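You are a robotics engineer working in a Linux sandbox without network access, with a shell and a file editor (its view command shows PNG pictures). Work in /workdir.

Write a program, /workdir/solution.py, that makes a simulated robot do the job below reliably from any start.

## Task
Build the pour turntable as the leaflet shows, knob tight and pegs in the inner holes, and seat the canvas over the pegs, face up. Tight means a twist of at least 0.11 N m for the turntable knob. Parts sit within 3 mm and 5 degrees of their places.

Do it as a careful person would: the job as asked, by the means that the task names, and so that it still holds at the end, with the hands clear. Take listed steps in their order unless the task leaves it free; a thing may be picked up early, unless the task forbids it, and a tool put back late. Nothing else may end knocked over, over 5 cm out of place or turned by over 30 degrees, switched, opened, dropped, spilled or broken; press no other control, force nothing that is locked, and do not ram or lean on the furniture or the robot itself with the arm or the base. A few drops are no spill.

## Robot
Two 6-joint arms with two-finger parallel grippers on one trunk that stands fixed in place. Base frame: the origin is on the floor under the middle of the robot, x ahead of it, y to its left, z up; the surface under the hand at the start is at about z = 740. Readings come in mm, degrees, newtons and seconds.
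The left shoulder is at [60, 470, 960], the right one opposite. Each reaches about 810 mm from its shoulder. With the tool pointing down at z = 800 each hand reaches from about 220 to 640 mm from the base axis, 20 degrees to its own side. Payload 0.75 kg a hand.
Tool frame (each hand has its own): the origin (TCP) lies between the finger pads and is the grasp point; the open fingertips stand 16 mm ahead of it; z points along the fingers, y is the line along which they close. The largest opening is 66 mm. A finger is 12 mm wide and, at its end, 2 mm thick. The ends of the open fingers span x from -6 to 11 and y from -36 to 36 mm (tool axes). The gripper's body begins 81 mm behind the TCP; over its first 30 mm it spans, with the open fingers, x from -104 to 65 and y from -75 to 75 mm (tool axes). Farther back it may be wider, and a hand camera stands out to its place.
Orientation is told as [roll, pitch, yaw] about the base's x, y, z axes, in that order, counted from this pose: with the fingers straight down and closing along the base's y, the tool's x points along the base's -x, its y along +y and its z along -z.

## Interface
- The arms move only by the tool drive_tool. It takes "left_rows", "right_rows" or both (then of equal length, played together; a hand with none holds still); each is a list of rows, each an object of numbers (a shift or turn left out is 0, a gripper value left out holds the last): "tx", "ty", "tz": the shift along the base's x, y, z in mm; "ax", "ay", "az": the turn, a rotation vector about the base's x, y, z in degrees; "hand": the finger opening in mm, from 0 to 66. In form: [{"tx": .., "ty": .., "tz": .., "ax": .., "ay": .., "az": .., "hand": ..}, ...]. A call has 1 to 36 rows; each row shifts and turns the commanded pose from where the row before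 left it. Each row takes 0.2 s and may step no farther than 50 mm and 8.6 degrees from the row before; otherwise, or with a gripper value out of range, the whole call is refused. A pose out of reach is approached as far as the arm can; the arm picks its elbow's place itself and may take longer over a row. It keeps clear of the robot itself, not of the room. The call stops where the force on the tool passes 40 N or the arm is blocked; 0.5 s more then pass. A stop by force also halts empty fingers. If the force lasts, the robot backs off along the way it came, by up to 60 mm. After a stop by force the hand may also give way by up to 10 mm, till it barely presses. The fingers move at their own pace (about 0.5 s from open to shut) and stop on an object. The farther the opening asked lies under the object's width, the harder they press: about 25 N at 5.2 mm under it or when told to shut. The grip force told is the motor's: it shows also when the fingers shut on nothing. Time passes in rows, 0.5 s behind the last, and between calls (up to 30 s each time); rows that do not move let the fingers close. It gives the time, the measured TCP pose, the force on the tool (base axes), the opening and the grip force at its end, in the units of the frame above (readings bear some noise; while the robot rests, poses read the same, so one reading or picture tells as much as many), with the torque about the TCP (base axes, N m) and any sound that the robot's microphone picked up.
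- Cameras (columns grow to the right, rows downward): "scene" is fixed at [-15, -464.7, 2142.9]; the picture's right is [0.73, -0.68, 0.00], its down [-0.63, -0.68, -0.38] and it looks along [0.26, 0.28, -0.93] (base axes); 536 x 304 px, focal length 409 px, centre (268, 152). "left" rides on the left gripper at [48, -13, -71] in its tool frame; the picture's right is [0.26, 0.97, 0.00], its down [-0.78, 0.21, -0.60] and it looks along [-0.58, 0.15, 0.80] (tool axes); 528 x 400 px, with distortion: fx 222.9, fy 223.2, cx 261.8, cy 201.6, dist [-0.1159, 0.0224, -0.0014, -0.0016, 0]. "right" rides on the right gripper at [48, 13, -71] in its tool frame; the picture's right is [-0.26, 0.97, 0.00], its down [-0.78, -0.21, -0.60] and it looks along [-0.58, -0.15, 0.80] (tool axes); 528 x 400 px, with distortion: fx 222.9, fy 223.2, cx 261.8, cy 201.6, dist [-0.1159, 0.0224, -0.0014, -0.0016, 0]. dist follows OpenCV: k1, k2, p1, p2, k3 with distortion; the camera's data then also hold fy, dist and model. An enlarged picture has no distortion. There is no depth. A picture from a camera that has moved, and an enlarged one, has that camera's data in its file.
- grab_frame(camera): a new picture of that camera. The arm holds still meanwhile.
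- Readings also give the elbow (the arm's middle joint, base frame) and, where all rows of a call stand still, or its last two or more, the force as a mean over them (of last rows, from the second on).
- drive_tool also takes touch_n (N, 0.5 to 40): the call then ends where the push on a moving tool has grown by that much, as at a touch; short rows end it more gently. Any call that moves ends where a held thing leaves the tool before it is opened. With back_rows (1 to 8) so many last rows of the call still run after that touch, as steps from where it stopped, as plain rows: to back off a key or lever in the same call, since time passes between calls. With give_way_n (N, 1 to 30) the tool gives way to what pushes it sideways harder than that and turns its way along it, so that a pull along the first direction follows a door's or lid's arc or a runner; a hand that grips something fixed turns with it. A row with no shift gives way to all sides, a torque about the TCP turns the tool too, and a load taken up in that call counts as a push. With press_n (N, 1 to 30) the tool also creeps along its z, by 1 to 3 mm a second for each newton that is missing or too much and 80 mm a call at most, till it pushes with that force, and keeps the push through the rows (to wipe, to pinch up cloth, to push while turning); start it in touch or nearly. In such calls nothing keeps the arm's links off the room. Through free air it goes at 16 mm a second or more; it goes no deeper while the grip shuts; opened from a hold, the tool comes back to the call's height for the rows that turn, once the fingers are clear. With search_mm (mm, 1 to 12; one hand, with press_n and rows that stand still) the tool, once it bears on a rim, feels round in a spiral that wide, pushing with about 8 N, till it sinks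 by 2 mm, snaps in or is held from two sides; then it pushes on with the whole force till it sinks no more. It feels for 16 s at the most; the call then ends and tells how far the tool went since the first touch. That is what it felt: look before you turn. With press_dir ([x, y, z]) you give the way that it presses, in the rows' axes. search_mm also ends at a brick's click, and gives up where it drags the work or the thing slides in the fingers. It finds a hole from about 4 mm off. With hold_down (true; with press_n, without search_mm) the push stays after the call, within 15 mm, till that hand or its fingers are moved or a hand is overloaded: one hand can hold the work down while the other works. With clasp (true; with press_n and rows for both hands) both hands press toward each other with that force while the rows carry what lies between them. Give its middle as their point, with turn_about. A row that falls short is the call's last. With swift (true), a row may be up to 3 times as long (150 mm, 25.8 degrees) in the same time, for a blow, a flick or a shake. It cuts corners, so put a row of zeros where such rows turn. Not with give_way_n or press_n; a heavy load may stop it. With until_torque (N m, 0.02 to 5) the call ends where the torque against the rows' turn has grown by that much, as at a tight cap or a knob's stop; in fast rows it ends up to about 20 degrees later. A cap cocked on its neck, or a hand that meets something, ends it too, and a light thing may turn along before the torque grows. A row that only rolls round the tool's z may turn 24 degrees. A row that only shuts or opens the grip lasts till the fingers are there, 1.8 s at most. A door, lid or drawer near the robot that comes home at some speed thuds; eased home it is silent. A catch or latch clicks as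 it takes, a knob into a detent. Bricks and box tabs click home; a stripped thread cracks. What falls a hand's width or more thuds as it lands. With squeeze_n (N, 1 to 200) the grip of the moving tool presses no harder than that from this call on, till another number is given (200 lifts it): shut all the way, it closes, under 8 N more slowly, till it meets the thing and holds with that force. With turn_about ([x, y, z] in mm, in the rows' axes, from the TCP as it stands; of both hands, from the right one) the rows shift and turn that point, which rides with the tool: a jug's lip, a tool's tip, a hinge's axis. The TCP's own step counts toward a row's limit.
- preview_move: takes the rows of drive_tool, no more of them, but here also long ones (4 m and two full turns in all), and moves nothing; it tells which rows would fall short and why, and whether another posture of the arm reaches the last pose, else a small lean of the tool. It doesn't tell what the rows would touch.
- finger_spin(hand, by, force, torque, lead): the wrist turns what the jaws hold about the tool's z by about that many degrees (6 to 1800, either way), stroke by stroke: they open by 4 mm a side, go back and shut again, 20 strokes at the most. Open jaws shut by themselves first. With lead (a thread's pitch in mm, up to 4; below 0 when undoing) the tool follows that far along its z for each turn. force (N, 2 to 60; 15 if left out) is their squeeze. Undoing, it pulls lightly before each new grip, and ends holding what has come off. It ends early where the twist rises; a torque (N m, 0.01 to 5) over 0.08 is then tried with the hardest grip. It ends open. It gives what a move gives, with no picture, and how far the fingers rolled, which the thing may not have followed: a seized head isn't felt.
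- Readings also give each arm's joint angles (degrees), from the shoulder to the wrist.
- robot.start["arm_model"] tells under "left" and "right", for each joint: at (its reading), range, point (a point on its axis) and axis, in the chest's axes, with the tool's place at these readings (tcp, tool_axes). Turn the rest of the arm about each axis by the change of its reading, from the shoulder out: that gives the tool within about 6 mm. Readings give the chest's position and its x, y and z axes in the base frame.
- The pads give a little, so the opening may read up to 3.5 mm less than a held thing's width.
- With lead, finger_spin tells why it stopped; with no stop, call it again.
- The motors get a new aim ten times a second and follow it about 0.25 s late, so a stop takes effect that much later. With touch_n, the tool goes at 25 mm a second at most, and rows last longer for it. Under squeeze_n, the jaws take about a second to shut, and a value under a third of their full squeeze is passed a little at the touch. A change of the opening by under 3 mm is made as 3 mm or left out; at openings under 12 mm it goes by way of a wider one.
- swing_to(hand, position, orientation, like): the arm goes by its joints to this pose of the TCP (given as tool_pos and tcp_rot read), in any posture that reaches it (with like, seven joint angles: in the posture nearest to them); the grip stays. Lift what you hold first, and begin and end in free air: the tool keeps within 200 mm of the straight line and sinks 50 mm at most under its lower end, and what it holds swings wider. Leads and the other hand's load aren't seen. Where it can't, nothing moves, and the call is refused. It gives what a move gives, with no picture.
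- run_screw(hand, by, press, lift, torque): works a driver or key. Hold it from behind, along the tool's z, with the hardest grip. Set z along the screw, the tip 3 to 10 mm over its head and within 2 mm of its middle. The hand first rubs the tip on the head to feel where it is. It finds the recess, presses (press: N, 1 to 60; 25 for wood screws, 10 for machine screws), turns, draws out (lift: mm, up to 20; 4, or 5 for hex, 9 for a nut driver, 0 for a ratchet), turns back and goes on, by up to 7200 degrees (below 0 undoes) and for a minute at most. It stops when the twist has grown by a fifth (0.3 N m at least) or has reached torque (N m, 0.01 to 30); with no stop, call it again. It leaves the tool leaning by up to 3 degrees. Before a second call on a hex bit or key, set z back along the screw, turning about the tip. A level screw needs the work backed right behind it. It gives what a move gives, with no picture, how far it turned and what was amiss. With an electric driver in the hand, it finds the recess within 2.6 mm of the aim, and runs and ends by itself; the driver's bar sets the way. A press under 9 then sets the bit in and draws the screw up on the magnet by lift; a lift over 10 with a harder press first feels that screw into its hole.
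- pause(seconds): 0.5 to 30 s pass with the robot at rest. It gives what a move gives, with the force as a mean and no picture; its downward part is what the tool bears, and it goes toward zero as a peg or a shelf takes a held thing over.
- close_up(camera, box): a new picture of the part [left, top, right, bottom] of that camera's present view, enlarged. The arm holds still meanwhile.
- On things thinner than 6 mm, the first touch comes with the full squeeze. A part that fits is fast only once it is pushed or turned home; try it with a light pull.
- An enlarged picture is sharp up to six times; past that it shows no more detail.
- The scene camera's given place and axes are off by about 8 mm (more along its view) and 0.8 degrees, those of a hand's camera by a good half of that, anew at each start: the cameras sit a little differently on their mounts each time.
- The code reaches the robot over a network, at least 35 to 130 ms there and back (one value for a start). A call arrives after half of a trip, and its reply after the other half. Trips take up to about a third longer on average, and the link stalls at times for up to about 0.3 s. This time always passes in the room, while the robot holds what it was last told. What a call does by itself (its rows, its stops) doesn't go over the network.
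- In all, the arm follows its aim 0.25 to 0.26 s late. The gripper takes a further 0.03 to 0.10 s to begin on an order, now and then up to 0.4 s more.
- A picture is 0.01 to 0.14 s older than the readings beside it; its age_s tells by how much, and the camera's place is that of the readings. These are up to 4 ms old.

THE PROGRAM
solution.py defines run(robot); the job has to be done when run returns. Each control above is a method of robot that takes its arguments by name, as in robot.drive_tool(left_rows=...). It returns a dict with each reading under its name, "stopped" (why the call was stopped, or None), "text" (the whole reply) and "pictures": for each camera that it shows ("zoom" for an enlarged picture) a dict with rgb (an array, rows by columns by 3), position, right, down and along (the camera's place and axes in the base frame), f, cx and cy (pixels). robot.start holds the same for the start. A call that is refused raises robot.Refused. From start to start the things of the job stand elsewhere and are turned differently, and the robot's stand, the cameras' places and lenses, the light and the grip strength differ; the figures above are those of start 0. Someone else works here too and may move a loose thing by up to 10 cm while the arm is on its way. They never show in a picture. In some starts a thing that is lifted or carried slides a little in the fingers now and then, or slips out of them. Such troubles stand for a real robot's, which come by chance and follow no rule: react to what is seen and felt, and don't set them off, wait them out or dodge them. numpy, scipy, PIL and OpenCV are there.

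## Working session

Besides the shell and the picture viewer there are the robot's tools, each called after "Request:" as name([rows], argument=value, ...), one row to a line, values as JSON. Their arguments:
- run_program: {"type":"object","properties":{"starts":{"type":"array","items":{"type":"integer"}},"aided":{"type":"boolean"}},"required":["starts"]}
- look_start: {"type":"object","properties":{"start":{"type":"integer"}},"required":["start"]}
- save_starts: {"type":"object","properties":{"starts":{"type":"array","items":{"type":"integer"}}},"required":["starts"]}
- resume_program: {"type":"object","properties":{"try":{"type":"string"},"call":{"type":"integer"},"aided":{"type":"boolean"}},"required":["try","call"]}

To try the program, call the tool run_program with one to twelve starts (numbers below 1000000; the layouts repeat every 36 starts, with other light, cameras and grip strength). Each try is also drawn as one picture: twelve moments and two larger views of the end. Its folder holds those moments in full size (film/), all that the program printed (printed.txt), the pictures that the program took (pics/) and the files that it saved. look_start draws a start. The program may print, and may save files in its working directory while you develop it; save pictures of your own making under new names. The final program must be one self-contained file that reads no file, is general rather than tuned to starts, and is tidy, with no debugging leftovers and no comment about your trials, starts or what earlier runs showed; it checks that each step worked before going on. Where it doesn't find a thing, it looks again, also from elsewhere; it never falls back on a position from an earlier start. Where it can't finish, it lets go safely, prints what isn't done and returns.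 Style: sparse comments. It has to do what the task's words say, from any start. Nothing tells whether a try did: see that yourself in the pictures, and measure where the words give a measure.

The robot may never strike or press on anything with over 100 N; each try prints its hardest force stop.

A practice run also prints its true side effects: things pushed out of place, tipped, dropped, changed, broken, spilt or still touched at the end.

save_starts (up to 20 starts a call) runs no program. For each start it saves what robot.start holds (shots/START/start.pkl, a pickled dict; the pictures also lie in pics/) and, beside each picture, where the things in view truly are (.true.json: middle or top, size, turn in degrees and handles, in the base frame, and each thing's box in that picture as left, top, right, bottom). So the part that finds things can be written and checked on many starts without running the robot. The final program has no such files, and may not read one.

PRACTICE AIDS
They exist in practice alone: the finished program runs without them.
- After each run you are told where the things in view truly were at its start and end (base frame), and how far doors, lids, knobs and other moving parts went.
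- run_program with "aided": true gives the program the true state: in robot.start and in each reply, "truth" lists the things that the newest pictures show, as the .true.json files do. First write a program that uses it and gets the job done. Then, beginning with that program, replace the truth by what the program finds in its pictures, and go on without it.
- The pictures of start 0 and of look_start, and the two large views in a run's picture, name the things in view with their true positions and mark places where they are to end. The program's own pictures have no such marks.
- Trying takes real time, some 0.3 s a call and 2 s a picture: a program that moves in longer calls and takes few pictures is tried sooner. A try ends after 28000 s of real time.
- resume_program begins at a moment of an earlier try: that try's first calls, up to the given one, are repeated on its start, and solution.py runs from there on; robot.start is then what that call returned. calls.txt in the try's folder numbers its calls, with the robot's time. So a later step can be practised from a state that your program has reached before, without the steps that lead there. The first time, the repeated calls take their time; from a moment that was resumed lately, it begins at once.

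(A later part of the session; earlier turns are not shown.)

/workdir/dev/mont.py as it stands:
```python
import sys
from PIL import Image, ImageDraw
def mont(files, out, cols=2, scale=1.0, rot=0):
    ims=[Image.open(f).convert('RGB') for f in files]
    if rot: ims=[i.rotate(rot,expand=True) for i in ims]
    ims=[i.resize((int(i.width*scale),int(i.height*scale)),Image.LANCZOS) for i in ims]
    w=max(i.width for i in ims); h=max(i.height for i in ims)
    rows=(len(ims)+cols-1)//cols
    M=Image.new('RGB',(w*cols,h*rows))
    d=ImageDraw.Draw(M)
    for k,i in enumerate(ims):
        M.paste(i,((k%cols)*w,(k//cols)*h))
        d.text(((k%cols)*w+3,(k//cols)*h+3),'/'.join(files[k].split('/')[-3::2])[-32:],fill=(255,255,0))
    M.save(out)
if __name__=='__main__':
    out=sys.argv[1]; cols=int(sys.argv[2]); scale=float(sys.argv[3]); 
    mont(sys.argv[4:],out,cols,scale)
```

Request:
run_program(starts=[42,44,111,112,113,115,118,119,120,121,126,129], aided=true)

```text
start 42: the program ran to its end; ended at 2299 s after 1385 calls; force stops 0; side effects: none; picture: runs/050_start42/film.png
truly, at the start (base frame, mm): turntable base middle [484.0, -90.0, 790.0], turned -80.0 degrees; thrust bearing middle [635.0, -426.0, 746.0], turned -132.0 degrees; turntable hub middle [552.0, -255.0, 756.0], turned 2.0 degrees; blue turntable arm middle [358.0, -185.0, 746.0], turned -92.0 degrees; silver turntable arm middle [512.0, -465.0, 746.0], turned -111.0 degrees; brass collar middle [649.0, -305.0, 746.0], turned 158.0 degrees; canvas peg middle [360.0, 370.0, 762.0], turned -99.0 degrees; canvas peg middle [373.0, 242.0, 762.0], turned 58.0 degrees; canvas peg middle [335.0, 185.0, 767.0], turned -90.0 degrees; canvas peg middle [345.0, 49.0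, 762.0], turned -71.0 degrees; class canvas middle [515.0, 210.0, 793.0], turned -90.0 degrees; turntable knob middle [638.0, -137.0, 747.0], turned 104.0 degrees
truly, at the end (base frame, mm): turntable base middle [405.0, -71.0, 790.0], turned -91.0 degrees; turntable hub middle [405.0, -71.0, 797.0], turned -135.0 degrees; blue turntable arm middle [405.0, -70.0, 813.0], turned 44.0 degrees; silver turntable arm middle [405.0, -71.0, 813.0], turned 134.0 degrees; canvas peg middle [469.0, -136.0, 831.0], turned -23.0 degrees; canvas peg middle [340.0, -4.0, 831.0], turned 13.0 degrees; canvas peg middle [339.0, -134.0, 830.0], turned 75.0 degrees; canvas peg middle [472.0, -7.0, 830.0], turned 155.0 degrees; class canvas middle [404.0, -71.0, 852.0], turned -91.0 degrees; turntable knob middle [405.0, -71.0, 839.0], turned -150.0 degrees
Trying again: the peg cannot be made out in the fingers.
Trying again: the peg cannot be made out in the fingers.
Trying again: the peg cannot be made out in the fingers.
Trying again: the left hand was stopped: stopped in row 10 (left hand): the arm was blocked; the commanded pose is now the measured one.
Trying again: the peg cannot be made out in the fingers.
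Trying again: the peg could not be made out.
Trying again: the peg cannot be reached.
Trying again: the peg cannot be reached.
Trying again: the peg could not be made out.
Trying again: the peg is no longer where it was.
Trying again: the peg could not be made out.
The turntable is built and the canvas is seated.

start 44: the program ran to its end; ended at 1218 s after 966 calls; force stops 0; side effects: none; picture: runs/050_start44/film.png
truly, at the start (base frame, mm): turntable base middle [507.0, -11.0, 790.0], turned -78.0 degrees; thrust bearing middle [412.0, -164.0, 746.0], turned -25.0 degrees; turntable hub middle [323.0, -325.0, 756.0], turned -87.0 degrees; blue turntable arm middle [220.0, -387.0, 746.0], turned -96.0 degrees; silver turntable arm middle [479.0, -507.0, 746.0], turned 159.0 degrees; brass collar middle [329.0, -69.0, 746.0], turned -90.0 degrees; canvas peg middle [256.0, 412.0, 762.0], turned -47.0 degrees; canvas peg middle [235.0, 285.0, 767.0], turned -90.0 degrees; canvas peg middle [235.0, 235.0, 767.0], turned -90.0 degrees; canvas peg middle [362.0, 118.0, 762.0], turned -161.0 degrees; class canvas middle [415.0, 260.0, 793.0], turned -90.0 degrees; turntable knob middle [271.0, -176.0, 747.0], turned -130.0 degrees
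truly, at the end (base frame, mm): turntable base middle [367.0, -21.0, 790.0], turned -111.0 degrees; thrust bearing middle [367.0, -21.0, 775.0], turned -73.0 degrees; turntable hub middle [367.0, -21.0, 797.0], turned -141.0 degrees; blue turntable arm middle [367.0, -21.0, 813.0], turned -51.0 degrees; silver turntable arm middle [367.0, -21.0, 813.0], turned -143.0 degrees; brass collar middle [367.0, -21.0, 825.0], turned 174.0 degrees; canvas peg middle [441.0, 35.0, 830.0], turned 178.0 degrees; canvas peg middle [310.0, 51.0, 830.0], turned -163.0 degrees; canvas peg middle [425.0, -93.0, 830.0], turned 61.0 degrees; canvas peg middle [294.0, -77.0, 830.0], turned -145.0 degrees; class canvas middle [367.0, -21.0, 852.0], turned -97.0 degrees; turntable knob middle [367.0, -21.0, 839.0], turned -38.0 degrees
The turntable is built and the canvas is seated.

start 111: the program ran to its end; ended at 1127 s after 859 calls; force stops 0; side effects: none; picture: runs/050_start111/film.png
truly, at the start (base frame, mm): turntable base middle [601.0, -158.0, 790.0], turned -85.0 degrees; thrust bearing middle [634.0, -488.0, 746.0], turned 110.0 degrees; turntable hub middle [517.0, -334.0, 756.0], turned -85.0 degrees; blue turntable arm middle [292.0, -453.0, 746.0], turned -96.0 degrees; silver turntable arm middle [413.0, -213.0, 746.0], turned 82.0 degrees; brass collar middle [658.0, -408.0, 746.0], turned 0.0 degrees; canvas peg middle [323.0, 324.0, 762.0], turned -157.0 degrees; canvas peg middle [335.0, 185.0, 767.0], turned -90.0 degrees; canvas peg middle [364.0, 121.0, 762.0], turned -14.0 degrees; class canvas middle [515.0, 160.0, 793.0], turned -90.0 degrees; turntable knob middle [553.0, -528.0, 747.0], turned 112.0 degrees
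truly, at the end (base frame, mm): turntable base middle [416.0, -117.0, 790.0], turned -154.0 degrees; turntable hub middle [416.0, -117.0, 797.0], turned -56.0 degrees; blue turntable arm middle [416.0, -117.0, 813.0], turned -144.0 degrees; silver turntable arm middle [416.0, -117.0, 813.0], turned 125.0 degrees; canvas peg middle [364.0, -42.0, 831.0], turned -102.0 degrees; canvas peg middle [469.0, -193.0, 830.0], turned -27.0 degrees; canvas peg middle [490.0, -63.0, 831.0], turned -50.0 degrees; canvas peg middle [341.0, -172.0, 830.0], turned -173.0 degrees; class canvas middle [416.0, -117.0, 852.0], turned -99.0 degrees
Trying again: the silver arm is no longer where it was.
The turntable is built and the canvas is seated.

start 112: the program ran to its end; ended at 1387 s after 983 calls; force stops 0; side effects: none; picture: runs/050_start112/film.png
truly, at the start (base frame, mm): turntable base middle [435.0, 68.0, 790.0], turned -120.0 degrees; thrust bearing middle [635.0, -97.0, 746.0], turned 55.0 degrees; turntable hub middle [435.0, -163.0, 756.0], turned 85.0 degrees; blue turntable arm middle [234.0, -262.0, 746.0], turned -99.0 degrees; silver turntable arm middle [305.0, -250.0, 746.0], turned -90.0 degrees; brass collar middle [494.0, -263.0, 746.0], turned -91.0 degrees; canvas peg middle [275.0, 506.0, 762.0], turned -16.0 degrees; canvas peg middle [273.0, 312.0, 762.0], turned -138.0 degrees; canvas peg middle [264.0, 265.0, 762.0], turned -118.0 degrees; canvas peg middle [294.0, 83.0, 762.0], turned -139.0 degrees; class canvas middle [415.0, 360.0, 793.0], turned -90.0 degrees; turntable knob middle [256.0, -23.0, 747.0], turned -94.0 degrees; turntable leaflet middle [691.0, 164.0, 873.0], turned -89.0 degrees
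truly, at the end (base frame, mm): turntable base middle [375.0, -23.0, 790.0], turned -118.0 degrees; turntable hub middle [376.0, -23.0, 797.0], turned -162.0 degrees; blue turntable arm middle [376.0, -23.0, 813.0], turned -161.0 degrees; silver turntable arm middle [376.0, -24.0, 813.0], turned -70.0 degrees; canvas peg middle [289.0, -54.0, 831.0], turned -60.0 degrees; canvas peg middle [345.0, 63.0, 830.0], turned -25.0 degrees; canvas peg middle [407.0, -111.0, 830.0], turned 29.0 degrees; canvas peg middle [463.0, 7.0, 830.0], turned 79.0 degrees; class canvas middle [376.0, -24.0, 852.0], turned -116.0 degrees
The turntable is built and the canvas is seated.

start 113: the program ran to its end; ended at 1108 s after 847 calls; force stops 0; side effects: none; picture: runs/050_start113/film.png
truly, at the start (base frame, mm): turntable base middle [450.0, -9.0, 790.0], turned 76.0 degrees; thrust bearing middle [371.0, -388.0, 746.0], turned -156.0 degrees; turntable hub middle [649.0, -225.0, 756.0], turned 166.0 degrees; blue turntable arm middle [468.0, -496.0, 746.0], turned -174.0 degrees; silver turntable arm middle [447.0, -228.0, 746.0], turned 32.0 degrees; brass collar middle [296.0, -171.0, 746.0], turned -177.0 degrees; canvas peg middle [304.0, 430.0, 762.0], turned -62.0 degrees; canvas peg middle [379.0, 286.0, 762.0], turned 64.0 degrees; canvas peg middle [335.0, 285.0, 767.0], turned -90.0 degrees; canvas peg middle [384.0, 175.0, 762.0], turned -114.0 degrees; class canvas middle [515.0, 310.0, 793.0], turned -90.0 degrees; turntable knob middle [671.0, -387.0, 747.0], turned 138.0 degrees
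truly, at the end (base frame, mm): turntable base middle [405.0, -65.0, 790.0], turned 57.0 degrees; turntable hub middle [405.0, -65.0, 797.0], turned -156.0 degrees; blue turntable arm middle [405.0, -65.0, 813.0], turned -156.0 degrees; silver turntable arm middle [405.0, -65.0, 813.0], turned 116.0 degrees; canvas peg middle [366.0, 18.0, 831.0], turned -65.0 degrees; canvas peg middle [489.0, -27.0, 830.0], turned 10.0 degrees; canvas peg middle [321.0, -103.0, 830.0], turned -169.0 degrees; canvas peg middle [446.0, -149.0, 830.0], turned -161.0 degrees; class canvas middle [406.0, -65.0, 852.0], turned -110.0 degrees
The turntable is built and the canvas is seated.

start 115: the program ran to its end; ended at 1206 s after 893 calls; force stops 0; side effects: none; picture: runs/050_start115/film.png
truly, at the start (base frame, mm): turntable base middle [480.0, 78.0, 790.0], turned 1.0 degrees; thrust bearing middle [279.0, -372.0, 746.0], turned 65.0 degrees; turntable hub middle [547.0, -134.0, 756.0], turned 47.0 degrees; blue turntable arm middle [296.0, -134.0, 746.0], turned 92.0 degrees; silver turntable arm middle [355.0, -300.0, 746.0], turned -90.0 degrees; brass collar middle [426.0, -326.0, 746.0], turned -51.0 degrees; canvas peg middle [252.0, 391.0, 762.0], turned -63.0 degrees; canvas peg middle [285.0, 335.0, 767.0], turned -90.0 degrees; canvas peg middle [285.0, 285.0, 767.0], turned -90.0 degrees; canvas peg middle [277.0, 73.0, 762.0], turned -54.0 degrees; class canvas middle [465.0, 310.0, 793.0], turned -90.0 degrees; turntable knob middle [353.0, -51.0, 747.0], turned -6.0 degrees
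truly, at the end (base frame, mm): turntable base middle [398.0, -38.0, 790.0], turned 7.0 degrees; turntable hub middle [398.0, -38.0, 797.0], turned 115.0 degrees; blue turntable arm middle [398.0, -38.0, 813.0], turned 114.0 degrees; silver turntable arm middle [398.0, -38.0, 813.0], turned -154.0 degrees; class canvas middle [398.0, -38.0, 852.0], turned -110.0 degrees
The turntable is built and the canvas is seated.

start 118: the program ran to its end; ended at 1064 s after 786 calls; force stops 0; side effects: none; picture: runs/050_start118/film.png
truly, at the start (base frame, mm): turntable base middle [515.0, 8.0, 790.0], turned 2.0 degrees; thrust bearing middle [438.0, -472.0, 746.0], turned -159.0 degrees; turntable hub middle [515.0, -292.0, 756.0], turned 109.0 degrees; blue turntable arm middle [296.0, -273.0, 746.0], turned 83.0 degrees; silver turntable arm middle [362.0, -412.0, 746.0], turned -93.0 degrees; brass collar middle [580.0, -540.0, 746.0], turned 19.0 degrees; canvas peg middle [317.0, 393.0, 762.0], turned -20.0 degrees; canvas peg middle [317.0, 264.0, 762.0], turned 93.0 degrees; canvas peg middle [314.0, 163.0, 762.0], turned -30.0 degrees; canvas peg middle [343.0, -64.0, 762.0], turned -142.0 degrees; class canvas middle [465.0, 210.0, 793.0], turned -90.0 degrees; turntable knob middle [525.0, -416.0, 747.0], turned 97.0 degrees; turntable leaflet middle [723.0, -84.0, 873.0], turned -86.0 degrees
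truly, at the end (base frame, mm): turntable base middle [446.0, -96.0, 790.0], turned 1.0 degrees; turntable hub middle [447.0, -95.0, 797.0], turned 53.0 degrees; blue turntable arm middle [447.0, -95.0, 813.0], turned -37.0 degrees; silver turntable arm middle [447.0, -95.0, 813.0], turned 53.0 degrees; canvas peg middle [502.0, -22.0, 830.0], turned 151.0 degrees; canvas peg middle [521.0, -150.0, 830.0], turned -38.0 degrees; canvas peg middle [373.0, -40.0, 830.0], turned -69.0 degrees; canvas peg middle [392.0, -169.0, 830.0], turned -130.0 degrees; class canvas middle [446.0, -96.0, 852.0], turned -82.0 degrees
The turntable is built and the canvas is seated.

start 119: the program ran to its end; ended at 1200 s after 892 calls; force stops 0; side effects: none; picture: runs/050_start119/film.png
truly, at the start (base frame, mm): turntable base middle [425.0, 26.0, 790.0], turned 58.0 degrees; thrust bearing middle [241.0, -57.0, 746.0], turned -110.0 degrees; turntable hub middle [466.0, -238.0, 756.0], turned 149.0 degrees; blue turntable arm middle [286.0, -342.0, 746.0], turned -124.0 degrees; silver turntable arm middle [444.0, -500.0, 746.0], turned -8.0 degrees; brass collar middle [506.0, -419.0, 746.0], turned 118.0 degrees; canvas peg middle [261.0, 400.0, 762.0], turned -34.0 degrees; canvas peg middle [287.0, 328.0, 751.0], turned 94.0 degrees; canvas peg middle [235.0, 235.0, 767.0], turned -90.0 degrees; canvas peg middle [223.0, 65.0, 762.0], turned 56.0 degrees; class canvas middle [415.0, 260.0, 793.0], turned -90.0 degrees; turntable knob middle [298.0, -186.0, 747.0], turned 111.0 degrees; turntable leaflet middle [749.0, -136.0, 873.0], turned -83.0 degrees
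truly, at the end (base frame, mm): turntable base middle [392.0, -30.0, 790.0], turned 89.0 degrees; turntable hub middle [391.0, -30.0, 797.0], turned -162.0 degrees; blue turntable arm middle [391.0, -30.0, 813.0], turned -70.0 degrees; silver turntable arm middle [391.0, -30.0, 813.0], turned 18.0 degrees; canvas peg middle [304.0, -58.0, 830.0], turned 162.0 degrees; canvas peg middle [359.0, 57.0, 830.0], turned 61.0 degrees; class canvas middle [391.0, -30.0, 852.0], turned -116.0 degrees
The turntable is built and the canvas is seated.

start 120: the program ran to its end; ended at 436 s after 248 calls; force stops 0; side effects: none; picture: runs/050_start120/film.png
truly, at the start (base frame, mm): turntable base middle [560.0, -238.0, 790.0], turned -96.0 degrees; thrust bearing middle [719.0, -352.0, 746.0], turned 72.0 degrees; turntable hub middle [608.0, -29.0, 756.0], turned 97.0 degrees; blue turntable arm middle [409.0, -416.0, 746.0], turned -88.0 degrees; silver turntable arm middle [602.0, -595.0, 746.0], turned -1.0 degrees; brass collar middle [461.0, -407.0, 746.0], turned 15.0 degrees; canvas peg middle [371.0, 425.0, 762.0], turned 70.0 degrees; canvas peg middle [418.0, 195.0, 762.0], turned 147.0 degrees; canvas peg middle [392.0, 28.0, 762.0], turned 3.0 degrees; canvas peg middle [420.0, -27.0, 762.0], turned -93.0 degrees; class canvas middle [565.0, 210.0, 793.0], turned -90.0 degrees; turntable knob middle [482.0, -507.0, 747.0], turned 73.0 degrees
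truly, at the end (base frame, mm): turntable base middle [406.0, -135.0, 790.0], turned -121.0 degrees; thrust bearing middle [406.0, -135.0, 775.0], turned 163.0 degrees; turntable hub middle [641.0, 7.0, 756.0], turned 96.0 degrees; blue turntable arm middle [409.0, -416.0, 746.0], turned -88.0 degrees; silver turntable arm middle [602.0, -595.0, 746.0], turned -1.0 degrees; brass collar middle [461.0, -407.0, 746.0], turned 15.0 degrees; canvas peg middle [371.0, 425.0, 762.0], turned 70.0 degrees; canvas peg middle [418.0, 195.0, 762.0], turned 147.0 degrees; canvas peg middle [392.0, 28.0, 762.0], turned 3.0 degrees; canvas peg middle [420.0, -27.0, 762.0], turned -93.0 degrees; class canvas middle [565.0, 210.0, 793.0], turned -90.0 degrees; turntable knob middle [482.0, -507.0, 747.0], turned 73.0 degrees
Trying again: the hub cannot be reached.
Trying again: the hub cannot be reached.
Trying again: the hub cannot be reached.
Trying again: the hub cannot be reached.
Trying again: the hub cannot be reached.
Stopped: the hub cannot be reached. Not done: fitting the hub, fitting the blue arm, fitting the silver arm, fitting the collar, tightening the knob, setting the pegs, seating the canvas.

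start 121: the program ran to its end; ended at 1382 s after 1013 calls; force stops 0; side effects: none; picture: runs/050_start121/film.png
truly, at the start (base frame, mm): turntable base middle [547.0, 25.0, 790.0], turned -47.0 degrees; thrust bearing middle [549.0, -495.0, 746.0], turned -124.0 degrees; turntable hub middle [559.0, -180.0, 756.0], turned -146.0 degrees; blue turntable arm middle [254.0, -248.0, 746.0], turned -84.0 degrees; silver turntable arm middle [354.0, -356.0, 746.0], turned -85.0 degrees; brass collar middle [266.0, -32.0, 746.0], turned 112.0 degrees; canvas peg middle [338.0, 469.0, 762.0], turned -7.0 degrees; canvas peg middle [412.0, 393.0, 762.0], turned -153.0 degrees; canvas peg middle [328.0, 237.0, 762.0], turned -166.0 degrees; canvas peg middle [336.0, 60.0, 762.0], turned 176.0 degrees; class canvas middle [465.0, 260.0, 793.0], turned -90.0 degrees; turntable knob middle [374.0, -131.0, 747.0], turned 15.0 degrees
truly, at the end (base frame, mm): turntable base middle [421.0, -64.0, 790.0], turned -59.0 degrees; turntable hub middle [420.0, -64.0, 797.0], turned 31.0 degrees; blue turntable arm middle [420.0, -64.0, 813.0], turned 33.0 degrees; silver turntable arm middle [420.0, -64.0, 813.0], turned -59.0 degrees; canvas peg middle [343.0, -114.0, 830.0], turned -32.0 degrees; canvas peg middle [467.0, -143.0, 830.0], turned 66.0 degrees; canvas peg middle [374.0, 15.0, 830.0], turned -143.0 degrees; canvas peg middle [498.0, -14.0, 830.0], turned 147.0 degrees; class canvas middle [420.0, -65.0, 852.0], turned -103.0 degrees; turntable knob middle [421.0, -64.0, 839.0], turned 108.0 degrees
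Trying again: the collar slipped out of the fingers.
The turntable is built and the canvas is seated.

start 126: the program ran to its end; ended at 1471 s after 817 calls; force stops 0; side effects: none; picture: runs/050_start126/film.png
truly, at the start (base frame, mm): turntable base middle [590.0, -156.0, 790.0], turned 72.0 degrees; thrust bearing middle [710.0, -467.0, 746.0], turned -107.0 degrees; turntable hub middle [663.0, -590.0, 756.0], turned -50.0 degrees; blue turntable arm middle [619.0, -317.0, 746.0], turned 179.0 degrees; silver turntable arm middle [534.0, -387.0, 746.0], turned 3.0 degrees; brass collar middle [463.0, -544.0, 746.0], turned -133.0 degrees; canvas peg middle [406.0, 355.0, 762.0], turned -167.0 degrees; canvas peg middle [385.0, 185.0, 767.0], turned -90.0 degrees; canvas peg middle [434.0, 97.0, 762.0], turned 93.0 degrees; canvas peg middle [451.0, -12.0, 762.0], turned 86.0 degrees; class canvas middle [565.0, 160.0, 793.0], turned -90.0 degrees; turntable knob middle [528.0, -470.0, 747.0], turned -100.0 degrees
truly, at the end (base frame, mm): turntable base middle [407.0, -98.0, 790.0], turned 20.0 degrees; turntable hub middle [407.0, -99.0, 797.0], turned 47.0 degrees; blue turntable arm middle [407.0, -99.0, 813.0], turned -43.0 degrees; silver turntable arm middle [407.0, -99.0, 813.0], turned 49.0 degrees; brass collar middle [407.0, -99.0, 825.0], turned 22.0 degrees; canvas peg middle [340.0, -36.0, 830.0], turned 92.0 degrees; canvas peg middle [346.0, -169.0, 830.0], turned -62.0 degrees; canvas peg middle [467.0, -29.0, 831.0], turned 46.0 degrees; canvas peg middle [451.0, -12.0, 762.0], turned 86.0 degrees; class canvas middle [565.0, 160.0, 793.0], turned -90.0 degrees; turntable knob middle [407.0, -98.0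, 839.0], turned 70.0 degrees
Trying again: the peg cannot be reached.
Trying again: the peg cannot be reached.
Trying again: the peg cannot be reached.
Trying again: the peg cannot be reached.
Trying again: the peg cannot be reached.
Trying again: the peg cannot be reached.
Trying again: the peg cannot be reached.
Trying again: the peg cannot be reached.
Trying again: the peg cannot be reached.
Trying again: the peg cannot be reached.
Trying again: the peg cannot be reached.
Stopped: the peg cannot be reached. Not done: setting the pegs, seating the canvas.

start 129: the program ran to its end; ended at 1254 s after 944 calls; force stops 0; side effects: none; picture: runs/050_start129/film.png
truly, at the start (base frame, mm): turntable base middle [557.0, -82.0, 790.0], turned 91.0 degrees; thrust bearing middle [494.0, -532.0, 746.0], turned 70.0 degrees; turntable hub middle [545.0, -308.0, 756.0], turned -76.0 degrees; blue turntable arm middle [311.0, -428.0, 746.0], turned -89.0 degrees; silver turntable arm middle [350.0, -439.0, 746.0], turned -89.0 degrees; brass collar middle [258.0, -463.0, 746.0], turned -159.0 degrees; canvas peg middle [322.0, 336.0, 762.0], turned -178.0 degrees; canvas peg middle [346.0, 176.0, 751.0], turned 91.0 degrees; canvas peg middle [285.0, 135.0, 767.0], turned -90.0 degrees; canvas peg middle [352.0, -149.0, 762.0], turned 73.0 degrees; class canvas middle [465.0, 160.0, 793.0], turned -90.0 degrees; turntable knob middle [557.0, -538.0, 747.0], turned -116.0 degrees
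truly, at the end (base frame, mm): turntable base middle [471.0, -136.0, 790.0], turned 50.0 degrees; turntable hub middle [471.0, -135.0, 797.0], turned -47.0 degrees; blue turntable arm middle [470.0, -135.0, 813.0], turned -137.0 degrees; silver turntable arm middle [471.0, -135.0, 813.0], turned -48.0 degrees; canvas peg middle [408.0, -67.0, 830.0], turned 76.0 degrees; canvas peg middle [402.0, -198.0, 830.0], turned -8.0 degrees; canvas peg middle [539.0, -72.0, 830.0], turned -120.0 degrees; canvas peg middle [533.0, -204.0, 830.0], turned 26.0 degrees; class canvas middle [472.0, -136.0, 852.0], turned -92.0 degrees
The turntable is built and the canvas is seated.
```

```bash
cd /workdir && dev/S 050 110 | grep -v "seated" | awk '{print}' | head -150
```

```text
== 050_start111  859 END t=1127 real=1769 in calls 1578
  46  move_aside silver arm
  50   see r silver arm share 0.56 n 191 d 141 off 26.6 FAILED
  50   TROUBLE the silver arm is no longer where it was
  50  move_aside silver arm
  53    see r silver arm share 0.60 n 276 d 212 off 33.4 FAILED
  55    see r silver arm share 0.46 n 269 d 192 off 22.1 FAILED
 111  STOPPED stopped in row 19 (right hand): the held thing left the tool; the commanded pose is now the meas
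 141   see r collar no fit FAILED
 250  rub True (0.5,0.4,0.0|9) (0.4,0.3,0.0|9) (0.2,0.1,0.0|3) (-0.9,-0.2,-2.6|2)
 429  rub True (-0.6,-0.6,-5.0|5)
 438  rub True (0.1,0.1,-0.2|9) (0.0,-0.3,-0.4|6) (-0.0,-0.3,-0.5|3) (-0.0,-0.2,-0.6|3) (-0.0,-0.3,-0.8|5) (-0
 446  rub True (0.1,0.1,-0.3|10) (-0.0,-0.1,-0.6|3) (-0.1,-0.1,-0.6|2) (-0.0,-0.0,-0.8|6) (-0.1,-0.0,-0.9|4) (
 590   rub True (0.6,-0.2,-0.7|5) (-0.5,0.9,-3.5|4)
 780   rub True (-0.3,0.0,-0.5|8) (-2.0,-2.5,-2.4|2)
== 050_start112  983 END t=1387 real=2093 in calls 1831
 138  move_aside hub
 165   see r hub share 0.36 n 238 d 218 off 31.2 FAILED
 167   see r hub share 0.33 n 216 d 216 off 35.9 FAILED
 176  move_aside hub
 203  move_aside hub
 270  rub True (0.1,0.5,-0.4|8) (-0.0,0.3,-0.3|6) (-1.8,-1.0,-3.5|1)
 299  move_aside blue arm
 477  rub True (0.1,0.2,-0.1|8) (-1.2,-1.4,-0.7|3) (-2.1,-0.9,-3.6|1)
 489  turn_table 45.0
 822   turn_table 29.999999999999996
 905  turn_table 29.999999999999996
== 050_start113  847 END t=1108 real=1748 in calls 1574
  56  STOPPED stopped in row 14 (right hand): the held thing left the tool; the commanded pose is now the meas
  84  move_aside knob
 102   see r knob share 0.77 n 87 d 98 off 2.6 FAILED
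 226  rub True (0.3,0.1,-0.3|7) (-0.5,-0.9,-2.3|1)
 235  rub True (0.1,0.1,-0.4|8) (-0.4,-0.5,-1.2|-2) (-0.6,-0.8,-1.5|2)
 765   see l peg share 0.76 n 33 d 109 off 0.6 FAILED
 773  turn_table 10.0
== 050_start115  893 END t=1206 real=1840 in calls 1640
  42  move_aside knob
  93  STOPPED stopped in row 21 (left hand): the held thing left the tool; the commanded pose is now the measu
 101   see r base share 0.33 n 166 d 241 off 24.8 FAILED
 103   see r base share 0.47 n 154 d 224 off 32.4 FAILED
 202   see r hub share 0.19 n 229 d 200 off 27.4 FAILED
 204   see r hub share 0.12 n 228 d 210 off 9.0 FAILED
 212  move_aside hub
 299  move_aside blue arm
 360  rub True (-0.1,-0.1,-3.7|3)
 789   rub True (-0.1,0.6,-6.7|4)
 812   see r silver arm share 0.61 n 49 d 135 off 0.6 FAILED
 816  turn_table 29.999999999999996
== 050_start118  786 END t=1064 real=1612 in calls 1425
  57  STOPPED stopped in row 19 (right hand): the held thing left the tool; the commanded pose is now the meas
 195  rub True (0.4,0.5,-0.0|8) (0.3,0.4,-0.0|8) (0.0,0.3,-0.0|5) (-1.3,0.1,-1.0|3) (-1.5,0.2,-1.4|0)
 293  see r silver arm share 0.66 n 63 d 130 off 2.7 FAILED
 298  see r silver arm share 0.71 n 65 d 132 off 1.4 FAILED
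 320  rub True (0.7,0.3,-2.1|0)
 402  see r knob share 0.70 n 101 d 109 off 4.4 FAILED
 598   turn_table -90.0
== 050_start119  892 END t=1200 real=1915 in calls 1693
 172  rub True (0.1,0.1,-0.0|6) (0.1,0.1,0.1|5) (-2.0,-1.1,-2.4|2)
 240  rub True (0.1,0.0,-0.1|10) (-1.0,-1.3,-1.4|1)
 302  rub True (-0.0,-0.1,0.0|3) (-0.9,-1.5,-0.8|0) (-2.2,-1.4,-2.8|0)
 311  rub True (0.5,-0.0,-0.3|8) (-0.2,-0.9,-0.6|2) (-0.7,-1.2,-1.9|2)
 361  rub True (-0.2,1.7,-0.7|10) (-1.0,0.7,-0.8|0) (-1.3,0.3,-1.8|1)
 482    see l peg no fit FAILED
 521   rub True (-0.1,-0.2,-3.5|3)
 592   move_aside peg
 817  turn_table 29.999999999999996
 891 STOPPED stopped in row 19 (left hand): the arm was blocked; the commanded pose is now the measured one
== 050_start120  248 END t=436 real=550 in calls 359
 141  move_aside hub
 169  move_aside hub
 197  move_aside hub
 197   TROUBLE the hub cannot be reached
 207  move_aside hub
 207   TROUBLE the hub cannot be reached
 217  move_aside hub
 217   TROUBLE the hub cannot be reached
 227  move_aside hub
 227   TROUBLE the hub cannot be reached
 237  move_aside hub
 237   TROUBLE the hub cannot be reached
 247  move_aside hub
 247   TROUBLE the hub cannot be reached
== 050_start121 1013 END t=1382 real=2202 in calls 1981
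  46  move_aside knob
 175  move_aside hub
 240  rub True (0.1,0.2,-0.1|7) (-1.0,-1.2,-0.7|1) (-1.3,-1.5,-1.7|-1)
 307  rub True (0.2,0.1,-0.3|10) (-1.2,-1.0,-2.4|-2)
 367  rub True (-0.5,-1.0,-6.3|-1)
 377  rub True (0.6,0.5,-0.1|7) (0.5,0.5,-0.3|7) (0.3,-0.0,-0.5|3) (0.5,-0.0,-0.6|8) (0.1,-0.4,-1.5|3)
 394  rub True (0.4,0.5,0.4|6) (0.6,0.6,0.3|8) (0.3,0.5,0.3|4) (0.5,0.6,0.2|7) (0.3,0.3,0.2|6) (0.6,1.1,0.2|5)
 425  STOPPED stopped in row 5 (right hand): the held thing left the tool; the commanded pose is now the measu
 429  turn_table 29.999999999999996
 488  rub True (0.0,-1.0,-0.1|10) (-1.2,1.2,-2.0|2)
 703   rub True (-0.0,-1.1,-0.6|5) (-0.4,0.5,-2.7|3)
 773   turn_table 59.99999999999999
 858   turn_table 29.999999999999996
 940  turn_table 40.0
1012 STOPPED stopped in row 19 (left hand): the arm was blocked; the commanded pose is now the measured one
== 050_start126  817 END t=1471 real=2299 in calls 1763
 106  rub True (0.6,0.2,-0.2|15) (0.4,0.0,-0.1|5) (0.3,0.0,-0.1|5) (0.4,0.0,-0.1|4) (0.3,-0.1,-0.2|8) (-0.5,-0
 188  rub True (0.0,0.1,-0.0|8) (-0.1,0.0,0.1|6) (-0.3,-0.0,0.1|4) (-0.5,0.1,0.0|7) (-0.5,0.1,0.1|5) (-0.4,0.2
 312  rub True (1.1,0.1,-0.8|8) (1.0,-0.0,-1.0|5) (0.2,-0.1,-0.9|3) (-0.5,-1.4,-2.7|1)
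 639   turn_table 59.99999999999999
 728   move_aside peg
 728    TROUBLE the peg cannot be reached
 736   move_aside peg
 736    TROUBLE the peg cannot be reached
 744   move_aside peg
 744    TROUBLE the peg cannot be reached
 752   move_aside peg
 752    TROUBLE the peg cannot be reached
 760   move_aside peg
 760    TROUBLE the peg cannot be reached
 768   move_aside peg
 768    TROUBLE the peg cannot be reached
 776   move_aside peg
 776    TROUBLE the peg cannot be reached
 784   move_aside peg
 784    TROUBLE the peg cannot be reached
 792   move_aside peg
 792    TROUBLE the peg cannot be reached
 800   move_aside peg
 800    TROUBLE the peg cannot be reached
 808   move_aside peg
 808    TROUBLE the peg cannot be reached
 816   move_aside peg
 816    TROUBLE the peg cannot be reached
== 050_start129  944 END t=1254 real=2085 in calls 1851
  87  see r base share 0.20 n 139 d 221 off 7.3 FAILED
  89  see r base share 0.26 n 114 d 230 off 7.8 FAILED
  91  see r base share 0.24 n 115 d 256 off 6.5 FAILED
  93  see r base share 0.25 n 117 d 263 off 17.0 FAILED
  95  see r base share 0.25 n 87 d 256 off 26.4 FAILED
 560    see l peg no fit FAILED
 560   move_aside peg
 617   see l blue arm no fit FAILED
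 710   rub True (0.0,0.2,-1.1|7) (0.0,0.2,-1.5|10)
 752   see r peg share 0.66 n 36 d 113 off 1.4 FAILED
 757   see r blue arm share 0.55 n 25 d 93 off 3.6 FAILED
 804   see r blue arm share 0.47 n 25 d 123 off 2.6 FAILED
 808   turn_table 29.999999999999996
== 050_start42 1385 END t=2299 real=3546 in calls 2872
  47  move_aside blue arm
 101  move_aside knob
 183  rub True (0.1,0.0,-0.1|8) (0.1,0.0,-0.1|4) (0.0,-0.1,-0.1|3) (0.0,-0.1,-0.1|3) (0.1,-0.0,-0.1|8) (0.2,0.
 380  rub True (-0.2,0.3,-0.4|7) (-0.5,0.5,-1.0|6) (-1.7,-0.3,-3.1|1)
 432  rub True (0.3,-0.4,-4.7|1)
 442  rub True (0.0,0.2,-0.5|9) (-0.2,0.1,-0.8|6) (-0.2,0.2,-0.9|6) (-0.1,0.2,-0.9|8) (-0.4,0.1,-1.1|4) (-0.2,
 596   rub True (0.5,-0.2,-0.6|8) (-0.5,1.2,-3.7|3)
 619    see l peg no fit FAILED
```

```bash
cd /workdir && sed -n '/^ 13[0-9]/,/^ 20[0-9]/p' runs/050_start120/log.txt | cut -c1-200; echo; grep -nE "^ (6[2-9][0-9]|7[0-3][0-9]) " runs/050_start126/log.txt | cut -d: -f2- | cut -c1-200 | tail -32
```

```text
 131  creep -> 3.2 n 40 entry: lat 0.4 0.3 0.9 ang 0.2 F0 1.3 after: maxlat 1.1 maxFxy 5.0 maxF 2.8 end F 1.1 3.2 8.6
 138  see r bearing share 0.95 n 104 d 196 off 0.8 err [9.2 5.8 0.8] tilt 0.1/0
 138 attempt ('hub',) t=216 real=275
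 138  inspect hub
 141   see r hub share 0.89 n 218 d 209 off 2.6 err [ 6.2  8.5 -1.2] yaw 0.7 tilt 0.2/0
 141   learn hub [614.1 -21.5 739.8] err [6.1 7.5 0.3] yaw 0.7 tilt 0.0/0
 141  plan hub none
 141  plan hub none
 141  move_aside hub
 141   plan hub none
 141   push hub 27.6 [629.3  15.5 739.8]
 143    see r hub share 0.85 n 200 d 218 off 1.4 err [ 6.9  8.2 -0.6] yaw 1.4 tilt 0.2/0
 143    learn hub [614.7 -21.5 739.8] err [6.7 7.4 0.3] yaw 1.4 tilt 0.1/0
 163    creep -> 0.3 n 19 entry: lat 1.0 0.7 1.0 ang 0.3 F0 5.9 after: maxlat 1.0 maxFxy 6.6 maxF 0.0 end F 6.4 6.0 6.7
 166  inspect hub
 169   see r hub share 0.84 n 223 d 197 off 15.5 err [ 6.5  8.3 -0.5] yaw 0.9 tilt 0.1/0
 169   learn hub [626.5   0.1 739.7] err [6.5 8.1 0.2] yaw 0.9 tilt 0.0/0
 169  plan hub none
 169  plan hub none
 169  move_aside hub
 169   plan hub none
 169   push hub 35.9 [658.9  23.5 739.7]
 171    see r hub share 0.87 n 194 d 214 off 2.0 err [ 6.6  7.  -1.4] yaw 0.5 tilt 0.2/0
 171    learn hub [625.9  -1.5 739.7] err [5.9 6.5 0.2] yaw 0.6 tilt 0.1/0
 191    creep -> -0.5 n 19 entry: lat 0.6 0.4 0.2 ang 0.2 F0 6.7 after: maxlat 0.3 maxFxy 5.0 maxF 0.0 end F 7.8 6.7 6.8
 194  inspect hub
 197   see r hub share 0.89 n 228 d 256 off 12.5 err [ 6.5  8.8 -0.8] yaw 0.3 tilt 0.0/0
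 197   learn hub [646.9  15.6 739.6] err [5.9 8.6 0.1] yaw 0.3 tilt 0.1/0
 197  plan hub none
 197  plan hub none
 197  move_aside hub
 197   plan hub none
 197   TROUBLE the hub cannot be reached
 197  inspect hub
 199   swing right
 205   read_map base[415, -129] hub[647, 17] blue[418, -410] silv[615, -586] coll[472, -400] knob[492, -498] canv[566, 218] rack[388, 216] leaf[816, -216] peg[427, -18] peg[397, 38] peg[421, 206] peg[

 728   plan peg none
 728   plan peg none
 728   plan peg none
 728   move_aside peg
 728    plan peg none
 728    TROUBLE the peg cannot be reached
 728  set_peg 
 728   inspect peg
 730    swing right
 734    read_map base[406, -98] canv[568, 156] rack[388, 160] leaf? peg[454, -13]
 736    see r peg share 0.93 n 75 d 226 off 4.0 err [ 0.5 -2.7 -0. ] tilt 0.5/0
 736    learn peg [451.6 -14.6 740. ] err [ 0.6 -2.6 -0. ] tilt 0.0/0
 736   plan peg none
 736   plan peg none
 736   plan peg none
 736   plan peg none
 736   plan peg none
 736   plan peg none
 736   plan peg none
 736   plan peg none
 736   plan peg none
 736   plan peg none
 736   plan peg none
 736   plan peg none
 736   plan peg none
 736   plan peg none
 736   move_aside peg
 736    plan peg none
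 736    TROUBLE the peg cannot be reached
 736  set_peg 
 736   inspect peg
 738    swing right
```

```bash
cd /workdir && awk '$1>=612 && $1<=1180' runs/050_start42/log.txt | grep -vE "creep|read_map|learn" | cut -c1-170 | head -120
```

```text
 614   see l peg share 0.79 n 107 d 162 off 1.4 err [-4.2  1.7  1.2] tilt 2.9/3
 615   see l silver arm share 0.81 n 65 d 221 off 1.4 err [-3.6  0.5  0.1] yaw -0.3 tilt 1.1/0
 615  set_peg 
 615   inspect peg
 618    see l peg share 0.92 n 106 d 184 off 3.1 err [-3.5 -0.1  3.4] tilt 0.1/0
 619    see l peg no fit FAILED
 619   plan peg left cost 3.7 lean 26 open 41 q [ -48.   23.  124.   51.   29. -106.] -> [ 347. -123.  809.] q [-65.  54.  48.   2.  51.  -5.]
 621   see l peg share 0.93 n 107 d 173 off 1.6 err [-4.7 -0.6  3.8] tilt 0.1/0
 633   take width 21.4
 636   see l peg share 0.90 n 48 d 117 off 1.7 err [-4.4 -0.4  3.3] tilt 0.3/0 moved [-0.4  0.1  0.1  1.3  0.  -1. ]
 638   see l blue arm share 0.72 n 102 d 186 off 1.5 err [-3.5  2.1 -0.5] yaw -0.1 tilt 2.4/0
 640   see l peg share 0.91 n 48 d 117 off 0.5 err [-2.8  2.4 -0.6] tilt 0.8/0 moved [-0.3  0.5  0.1  0.2  0.1 -0.5]
 679   see l peg no fit FAILED
 680   see l peg share 0.62 n 53 d 106 off 6.7 FAILED
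 680   TROUBLE the peg cannot be made out in the fingers
 682  swing left
 683  see l peg share 0.91 n 48 d 117 off 0.8 err [-4.3  2.1  1.9] tilt 1.4/1 moved [-0.1  1.4 -0.1 -0.8 -0.1  0.2]
 695  set_peg 
 695   inspect peg
 698    see l peg share 0.89 n 108 d 184 off 9.0 err [-2.7  0.6  3.8] tilt 0.1/0
 698   plan peg left cost 5.0 lean 26 open 41 q [ -59.   26.  118.   45.   36. -110.] -> [ 348. -124.  809.] q [-65.  54.  47.   3.  51.  -5.]
 700   see l peg share 0.91 n 105 d 169 off 2.8 err [-4.  -0.5  2.9] tilt 0.2/0
 713   take width 21.6
 716   see l peg share 0.75 n 48 d 113 off 1.5 FAILED
 717   see l peg share 0.91 n 48 d 112 off 2.3 err [-4.2  0.2  1.9] tilt 1.5/1 moved [-1.7 -0.7  0.6 -0.8 -0.9  2. ]
 719   see l blue arm share 0.70 n 100 d 183 off 0.7 err [-3.3  1.3 -0.3] yaw -0.1 tilt 2.5/0
 721   see l peg share 0.95 n 49 d 112 off 0.1 err [-2.6  1.8 -0.5] tilt 0.2/1 moved [ 0.1 -0.  -0.  -0.1  0.  -0. ]
 760   see l peg no fit FAILED
 761   see l peg share 0.57 n 42 d 116 off 3.9 FAILED
 761   TROUBLE the peg cannot be made out in the fingers
 763  swing left
 764  see l peg share 0.86 n 47 d 111 off 1.0 err [-2.7  2.1  1.9] tilt 2.7/3 moved [ 0.5  2.5 -0.3 -1.   0.1  0.3]
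 777  set_peg 
 777   inspect peg
 780    swing right
 781    see r peg share 0.95 n 106 d 181 off 5.3 err [-4.1 -0.3 -1.5] tilt 0.2/0
 781   plan peg right cost 0.9 lean 9 open 41 q [64. 59. 48. -8. 68. 65.] -> [ 345. -118.  809.] q [ 53.  24. 100.  -6.  47.  34.]
 783   see r peg share 0.92 n 106 d 170 off 1.3 err [-4.2  0.1 -1.2] tilt 0.4/0
 794   take width 21.6
 797   see r peg share 0.91 n 66 d 120 off 1.4 err [-3.4 -0.2 -0.4] tilt 1.0/1 moved [-0.9  0.   0.1  0.9 -0.3 -1. ]
 799   see r blue arm share 0.89 n 74 d 210 off 0.9 err [-3.1  0.6  0.3] yaw -0.4 tilt 0.3/0
 801   see r peg share 0.92 n 64 d 120 off 0.1 err [-3.2  0.9  1.3] tilt 0.5/0 moved [-0.1 -0.   0.  -0.1 -0.   0.1]
 830   see r peg share 0.92 n 45 d 120 off 0.2 err [-3.5  0.3  1.1] tilt 0.9/1 moved [ 0.3 -0.3 -0.1  0.1  0.1  0.1]
 833   see r peg share 0.88 n 96 d 162 off 3.5 err [-3.3  0.8  1.4] tilt 1.9/2
 834   see r blue arm share 0.86 n 59 d 221 off 1.4 err [-3.2  0.9  0.4] yaw 0.1 tilt 0.3/0
 834  set_peg 
 834   inspect peg
 838    see l peg share 0.92 n 108 d 184 off 2.2 err [-4.   0.4  2.3] tilt 0.3/0
 838   plan peg left cost 4.4 lean 42 open 41 q [  5.  46.  86. -48.  62. 124.] -> [521. -60. 809.] q [-48.  55.  52.  -9.  30.  14.]
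 840   see l peg share 0.92 n 105 d 166 off 2.3 err [-3.3  1.9  2.1] tilt 0.2/0
 852   take width 21.6
 855   see l peg share 0.88 n 53 d 109 off 1.2 err [-4.2  3.1  0.5] tilt 0.9/1 moved [-0.3 -0.1 -0.  -0.2  1.2  0.2]
 857   see l blue arm share 0.83 n 96 d 133 off 1.3 err [-3.9  1.9 -0.6] yaw 0.2 tilt 1.6/0
 859   see l peg share 0.87 n 49 d 109 off 0.2 err [-3.1  2.5 -0.5] tilt 0.3/1 moved [-0.1  0.1  0.  -0.  -0.2 -0.1]
 904   see l peg no fit FAILED
 905   see l peg share 0.56 n 29 d 93 off 3.1 FAILED
 905   TROUBLE the peg cannot be made out in the fingers
 906  STOPPED stopped in row 10 (left hand): the arm was blocked; the commanded pose is now the measured one
 908  swing left
 909  see l peg share 0.84 n 51 d 108 off 0.7 err [-3.5  2.2  1.3] tilt 2.0/3 moved [ 1.9  0.8  0.3 -0.3  0.6  0.2]
 922  set_peg 
 922   inspect peg
 925    see l peg share 0.91 n 107 d 185 off 1.2 err [-2.8  1.2  1.8] tilt 0.1/0
 925   plan peg left cost 4.5 lean 40 open 41 q [  3.  43.  92. -34.  71. -38.] -> [521. -60. 809.] q [ -45.   56.   50.  -21.   36. -147.]
 927   see l peg share 0.88 n 106 d 172 off 1.8 err [-3.4  0.5  1.9] tilt 0.0/0
 940   take width 21.4
 943   see l peg share 0.96 n 60 d 121 off 1.0 err [-3.7  0.7  0.5] tilt 0.0/0 moved [-0.2  0.  -0.   0.1 -0.2  1. ]
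 945   see l blue arm share 0.73 n 80 d 188 off 1.8 err [-1.6  0.2  0.4] yaw -0.0 tilt 0.8/0
 947   see l peg share 0.92 n 60 d 121 off 0.1 err [-1.5  0.6  1.1] tilt 0.6/0 moved [-0. -0. -0.  0.  0.  0.]
 988   see l peg share 0.89 n 63 d 121 off 1.1 err [-2.1  1.   0.5] tilt 1.1/1 moved [ 2.8 -1.4  0.1  0.4  0.9  0.5]
 989   TEXT ["left hand out of reach, approached as far as the arm can: row 1 (row 1: the arm can't take that pose from this posture; short by 0.0 mm and 3.0 degrees)"]
 991   see l peg share 0.92 n 108 d 152 off 2.0 err [-1.7  0.8  2. ] tilt 1.5/1
 992   see l blue arm share 0.86 n 62 d 184 off 1.5 err [-1.  -0.3  0. ] yaw 0.3 tilt 1.3/0
 992  set_peg 
 992   inspect peg
 995    swing left
 996    see l peg share 0.97 n 107 d 176 off 2.7 err [-3.3  0.1  1. ] tilt 0.1/0
 996   plan peg none
 996   plan peg none
 996   plan peg left cost 10.1 lean 50 open 41 q [  7.  49.  84. -55.  67. 130.] -> [ 419. -177.  809.] q [-64.  63.  40.  24.  29. -31.]
 996   plan peg left cost 11.2 lean 50 open 41 q [  7.  44.  97. -66.  55. 131.] -> [525. -99. 809.] q [-47.  61.  44. -27.  28.  35.]
 996   plan peg left cost 4.4 lean 42 open 41 q [  4.  51.  74. -41.  74. 128.] -> [ 375. -157.  809.] q [-66.  55.  52.  15.  31. -21.]
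 996   plan peg left cost 4.3 lean 34 open 41 q [  2.  44.  87. -41.  58. 117.] -> [520. -51. 809.] q [-49.  58.  43.  -0.  44.   1.]
 996   plan peg left cost 3.0 lean 26 open 41 q [ -3.  36.  99. -38.  35.  88.] -> [ 347. -118.  809.] q [-65.  53.  51.   3.  50.  -7.]
 996   turn_table -90.0
1000    swing right
1020    see r blue arm share 0.90 n 157 d 240 off 1.9 err [-1.7 -0.7 -0. ] yaw 0.1 tilt 0.6/0
1020   plan peg left cost 3.2 lean 26 open 41 q [ -3.  36.  99. -38.  35.  88.] -> [ 349. -125.  809.] q [-65.  55.  47.   5.  52. -11.]
1023   see l peg share 0.89 n 108 d 171 off 1.4 err [-3.7  1.4  0.9] tilt 0.4/0
1036   take width 21.4
1039   see l peg share 0.89 n 51 d 114 off 1.0 err [-3.1  1.7  0.2] tilt 1.2/0 moved [ 0.3  0.9  0.2 -0.7  0.6 -0.3]
1041   see l silver arm share 0.68 n 103 d 188 off 1.5 err [-2.3  0.2 -0.5] yaw 0.1 tilt 1.9/0
1043   see l peg share 0.96 n 53 d 114 off 0.1 err [-2.5  0.  -0.7] tilt 0.5/1 moved [ 0.1 -0.1 -0.   0.   0.1  0. ]
1081   see l peg no fit FAILED
1082   see l peg share 0.51 n 60 d 95 off 4.9 FAILED
1082   TROUBLE the peg cannot be made out in the fingers
1084  swing left
1085  see l peg share 0.68 n 51 d 116 off 3.1 FAILED
1086  see l peg share 0.91 n 49 d 116 off 4.7 err [-4.5 -0.6  0.7] tilt 14.5/14 moved [-10.   -4.7   0.2   1.7  -4.1   1.6]
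1089  set_peg 
1089   inspect peg
1092    swing right
1093    see r peg share 0.49 n 105 d 198 off 26.3 FAILED
1095    see r peg share 0.55 n 117 d 183 off 32.8 FAILED
1104    see r peg share 0.53 n 128 d 285 off 6.0 FAILED
1105    see r peg share 0.59 n 124 d 247 off 11.2 FAILED
1107    see r peg share 0.46 n 112 d 284 off 22.3 FAILED
1108    see r peg share 0.53 n 107 d 181 off 16.8 FAILED
1112    see r peg share 0.39 n 108 d 256 off 77.3 FAILED
1113    see r peg share 0.62 n 67 d 159 off 29.2 FAILED
1115    see r peg share 0.56 n 56 d 201 off 29.7 FAILED
1116    see r peg share 0.66 n 51 d 147 off 26.1 FAILED
1116    TROUBLE the peg could not be made out
1118  swing right
1119  see r blue arm share 0.77 n 225 d 239 off 2.2 err [-2.4  0.5 -0.5] yaw 88.0 tilt 0.8/0
1119  base_spot [407.7 -37.5] -> [408. -74.] []
1119  plan base right cost 1.3 lean 9 open 52 q [52. 41. 69. -1. 60.  5.] -> [408. -74. 740.] q [49. 35. 79. -0. 56.  2.]
1121  see r base share 0.95 n 62 d 228 off 1.7 err [-2.2 -0.8 -0.9] tilt 0.2/0
1132  take width 32.5
1139  see r blue arm share 0.94 n 135 d 241 off 2.2 err [-1.8  0.3  0.1] yaw 88.1 tilt 0.4/0
```

```bash
cd /workdir && awk '$1>=640 && $1<=683' runs/050_start42/log.txt | cut -c1-220; awk '$1>=859 && $1<=909' runs/050_start42/log.txt | cut -c1-220; cd runs/050_start42/ov; ls | grep -E "^(0679|0680|0683|0904|0905|1081|1082|1086|0640)"; python3 /workdir/dev/mont.py /tmp/m.png 3 0.55 0640_peg.jpg 0679_peg.jpg 0680_peg.jpg 0905_peg.jpg 1082_peg.jpg 1086_peg.jpg
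```

```text
 640   see l peg share 0.91 n 48 d 117 off 0.5 err [-2.8  2.4 -0.6] tilt 0.8/0 moved [-0.3  0.5  0.1  0.2  0.1 -0.5]
 657   creep -> 1.9 n 17 entry: lat 0.7 0.9 0.8 ang 0.2 F0 2.0 after: maxlat 3.1 maxFxy 8.3 maxF 5.7 end F 5.7 5.5 7.3
 674   creep -> 26.6 n 17 entry: lat 2.3 ang 0.9 F0 6.3 after: maxlat 11.1 maxFxy 10.5 maxF 15.1 end F 13.1 15.5 16.7
 679   see l peg no fit FAILED
 680   see l peg share 0.62 n 53 d 106 off 6.7 FAILED
 680   TROUBLE the peg cannot be made out in the fingers
 682  swing left
 683  see l peg share 0.91 n 48 d 117 off 0.8 err [-4.3  2.1  1.9] tilt 1.4/1 moved [-0.1  1.4 -0.1 -0.8 -0.1  0.2]
 859   see l peg share 0.87 n 49 d 109 off 0.2 err [-3.1  2.5 -0.5] tilt 0.3/1 moved [-0.1  0.1  0.  -0.  -0.2 -0.1]
 878   creep -> 0.5 n 19 entry: lat 1.4 1.2 1.3 ang 0.5 F0 2.3 after: maxlat 2.8 maxFxy 4.2 maxF 6.5 end F 6.5 5.5 5.9
 899   creep -> 28.8 n 21 entry: lat 2.7 ang 0.7 F0 6.4 after: maxlat 12.1 maxFxy 14.1 maxF 16.1 end F 15.9 16.1 17.9
 904   see l peg no fit FAILED
 905   see l peg share 0.56 n 29 d 93 off 3.1 FAILED
 905   TROUBLE the peg cannot be made out in the fingers
 906  STOPPED stopped in row 10 (left hand): the arm was blocked; the commanded pose is now the measured one
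 908  swing left
 909  see l peg share 0.84 n 51 d 108 off 0.7 err [-3.5  2.2  1.3] tilt 2.0/3 moved [ 1.9  0.8  0.3 -0.3  0.6  0.2]
0640_peg.jpg
0640_peg.pkl
0679_peg.jpg
0679_peg.pkl
0680_peg.jpg
0680_peg.pkl
0683_peg.jpg
0683_peg.pkl
0904_peg.jpg
0904_peg.pkl
0905_peg.jpg
0905_peg.pkl
1081_peg.jpg
1081_peg.pkl
1082_peg.jpg
1082_peg.pkl
1086_peg.jpg
1086_peg.pkl
```

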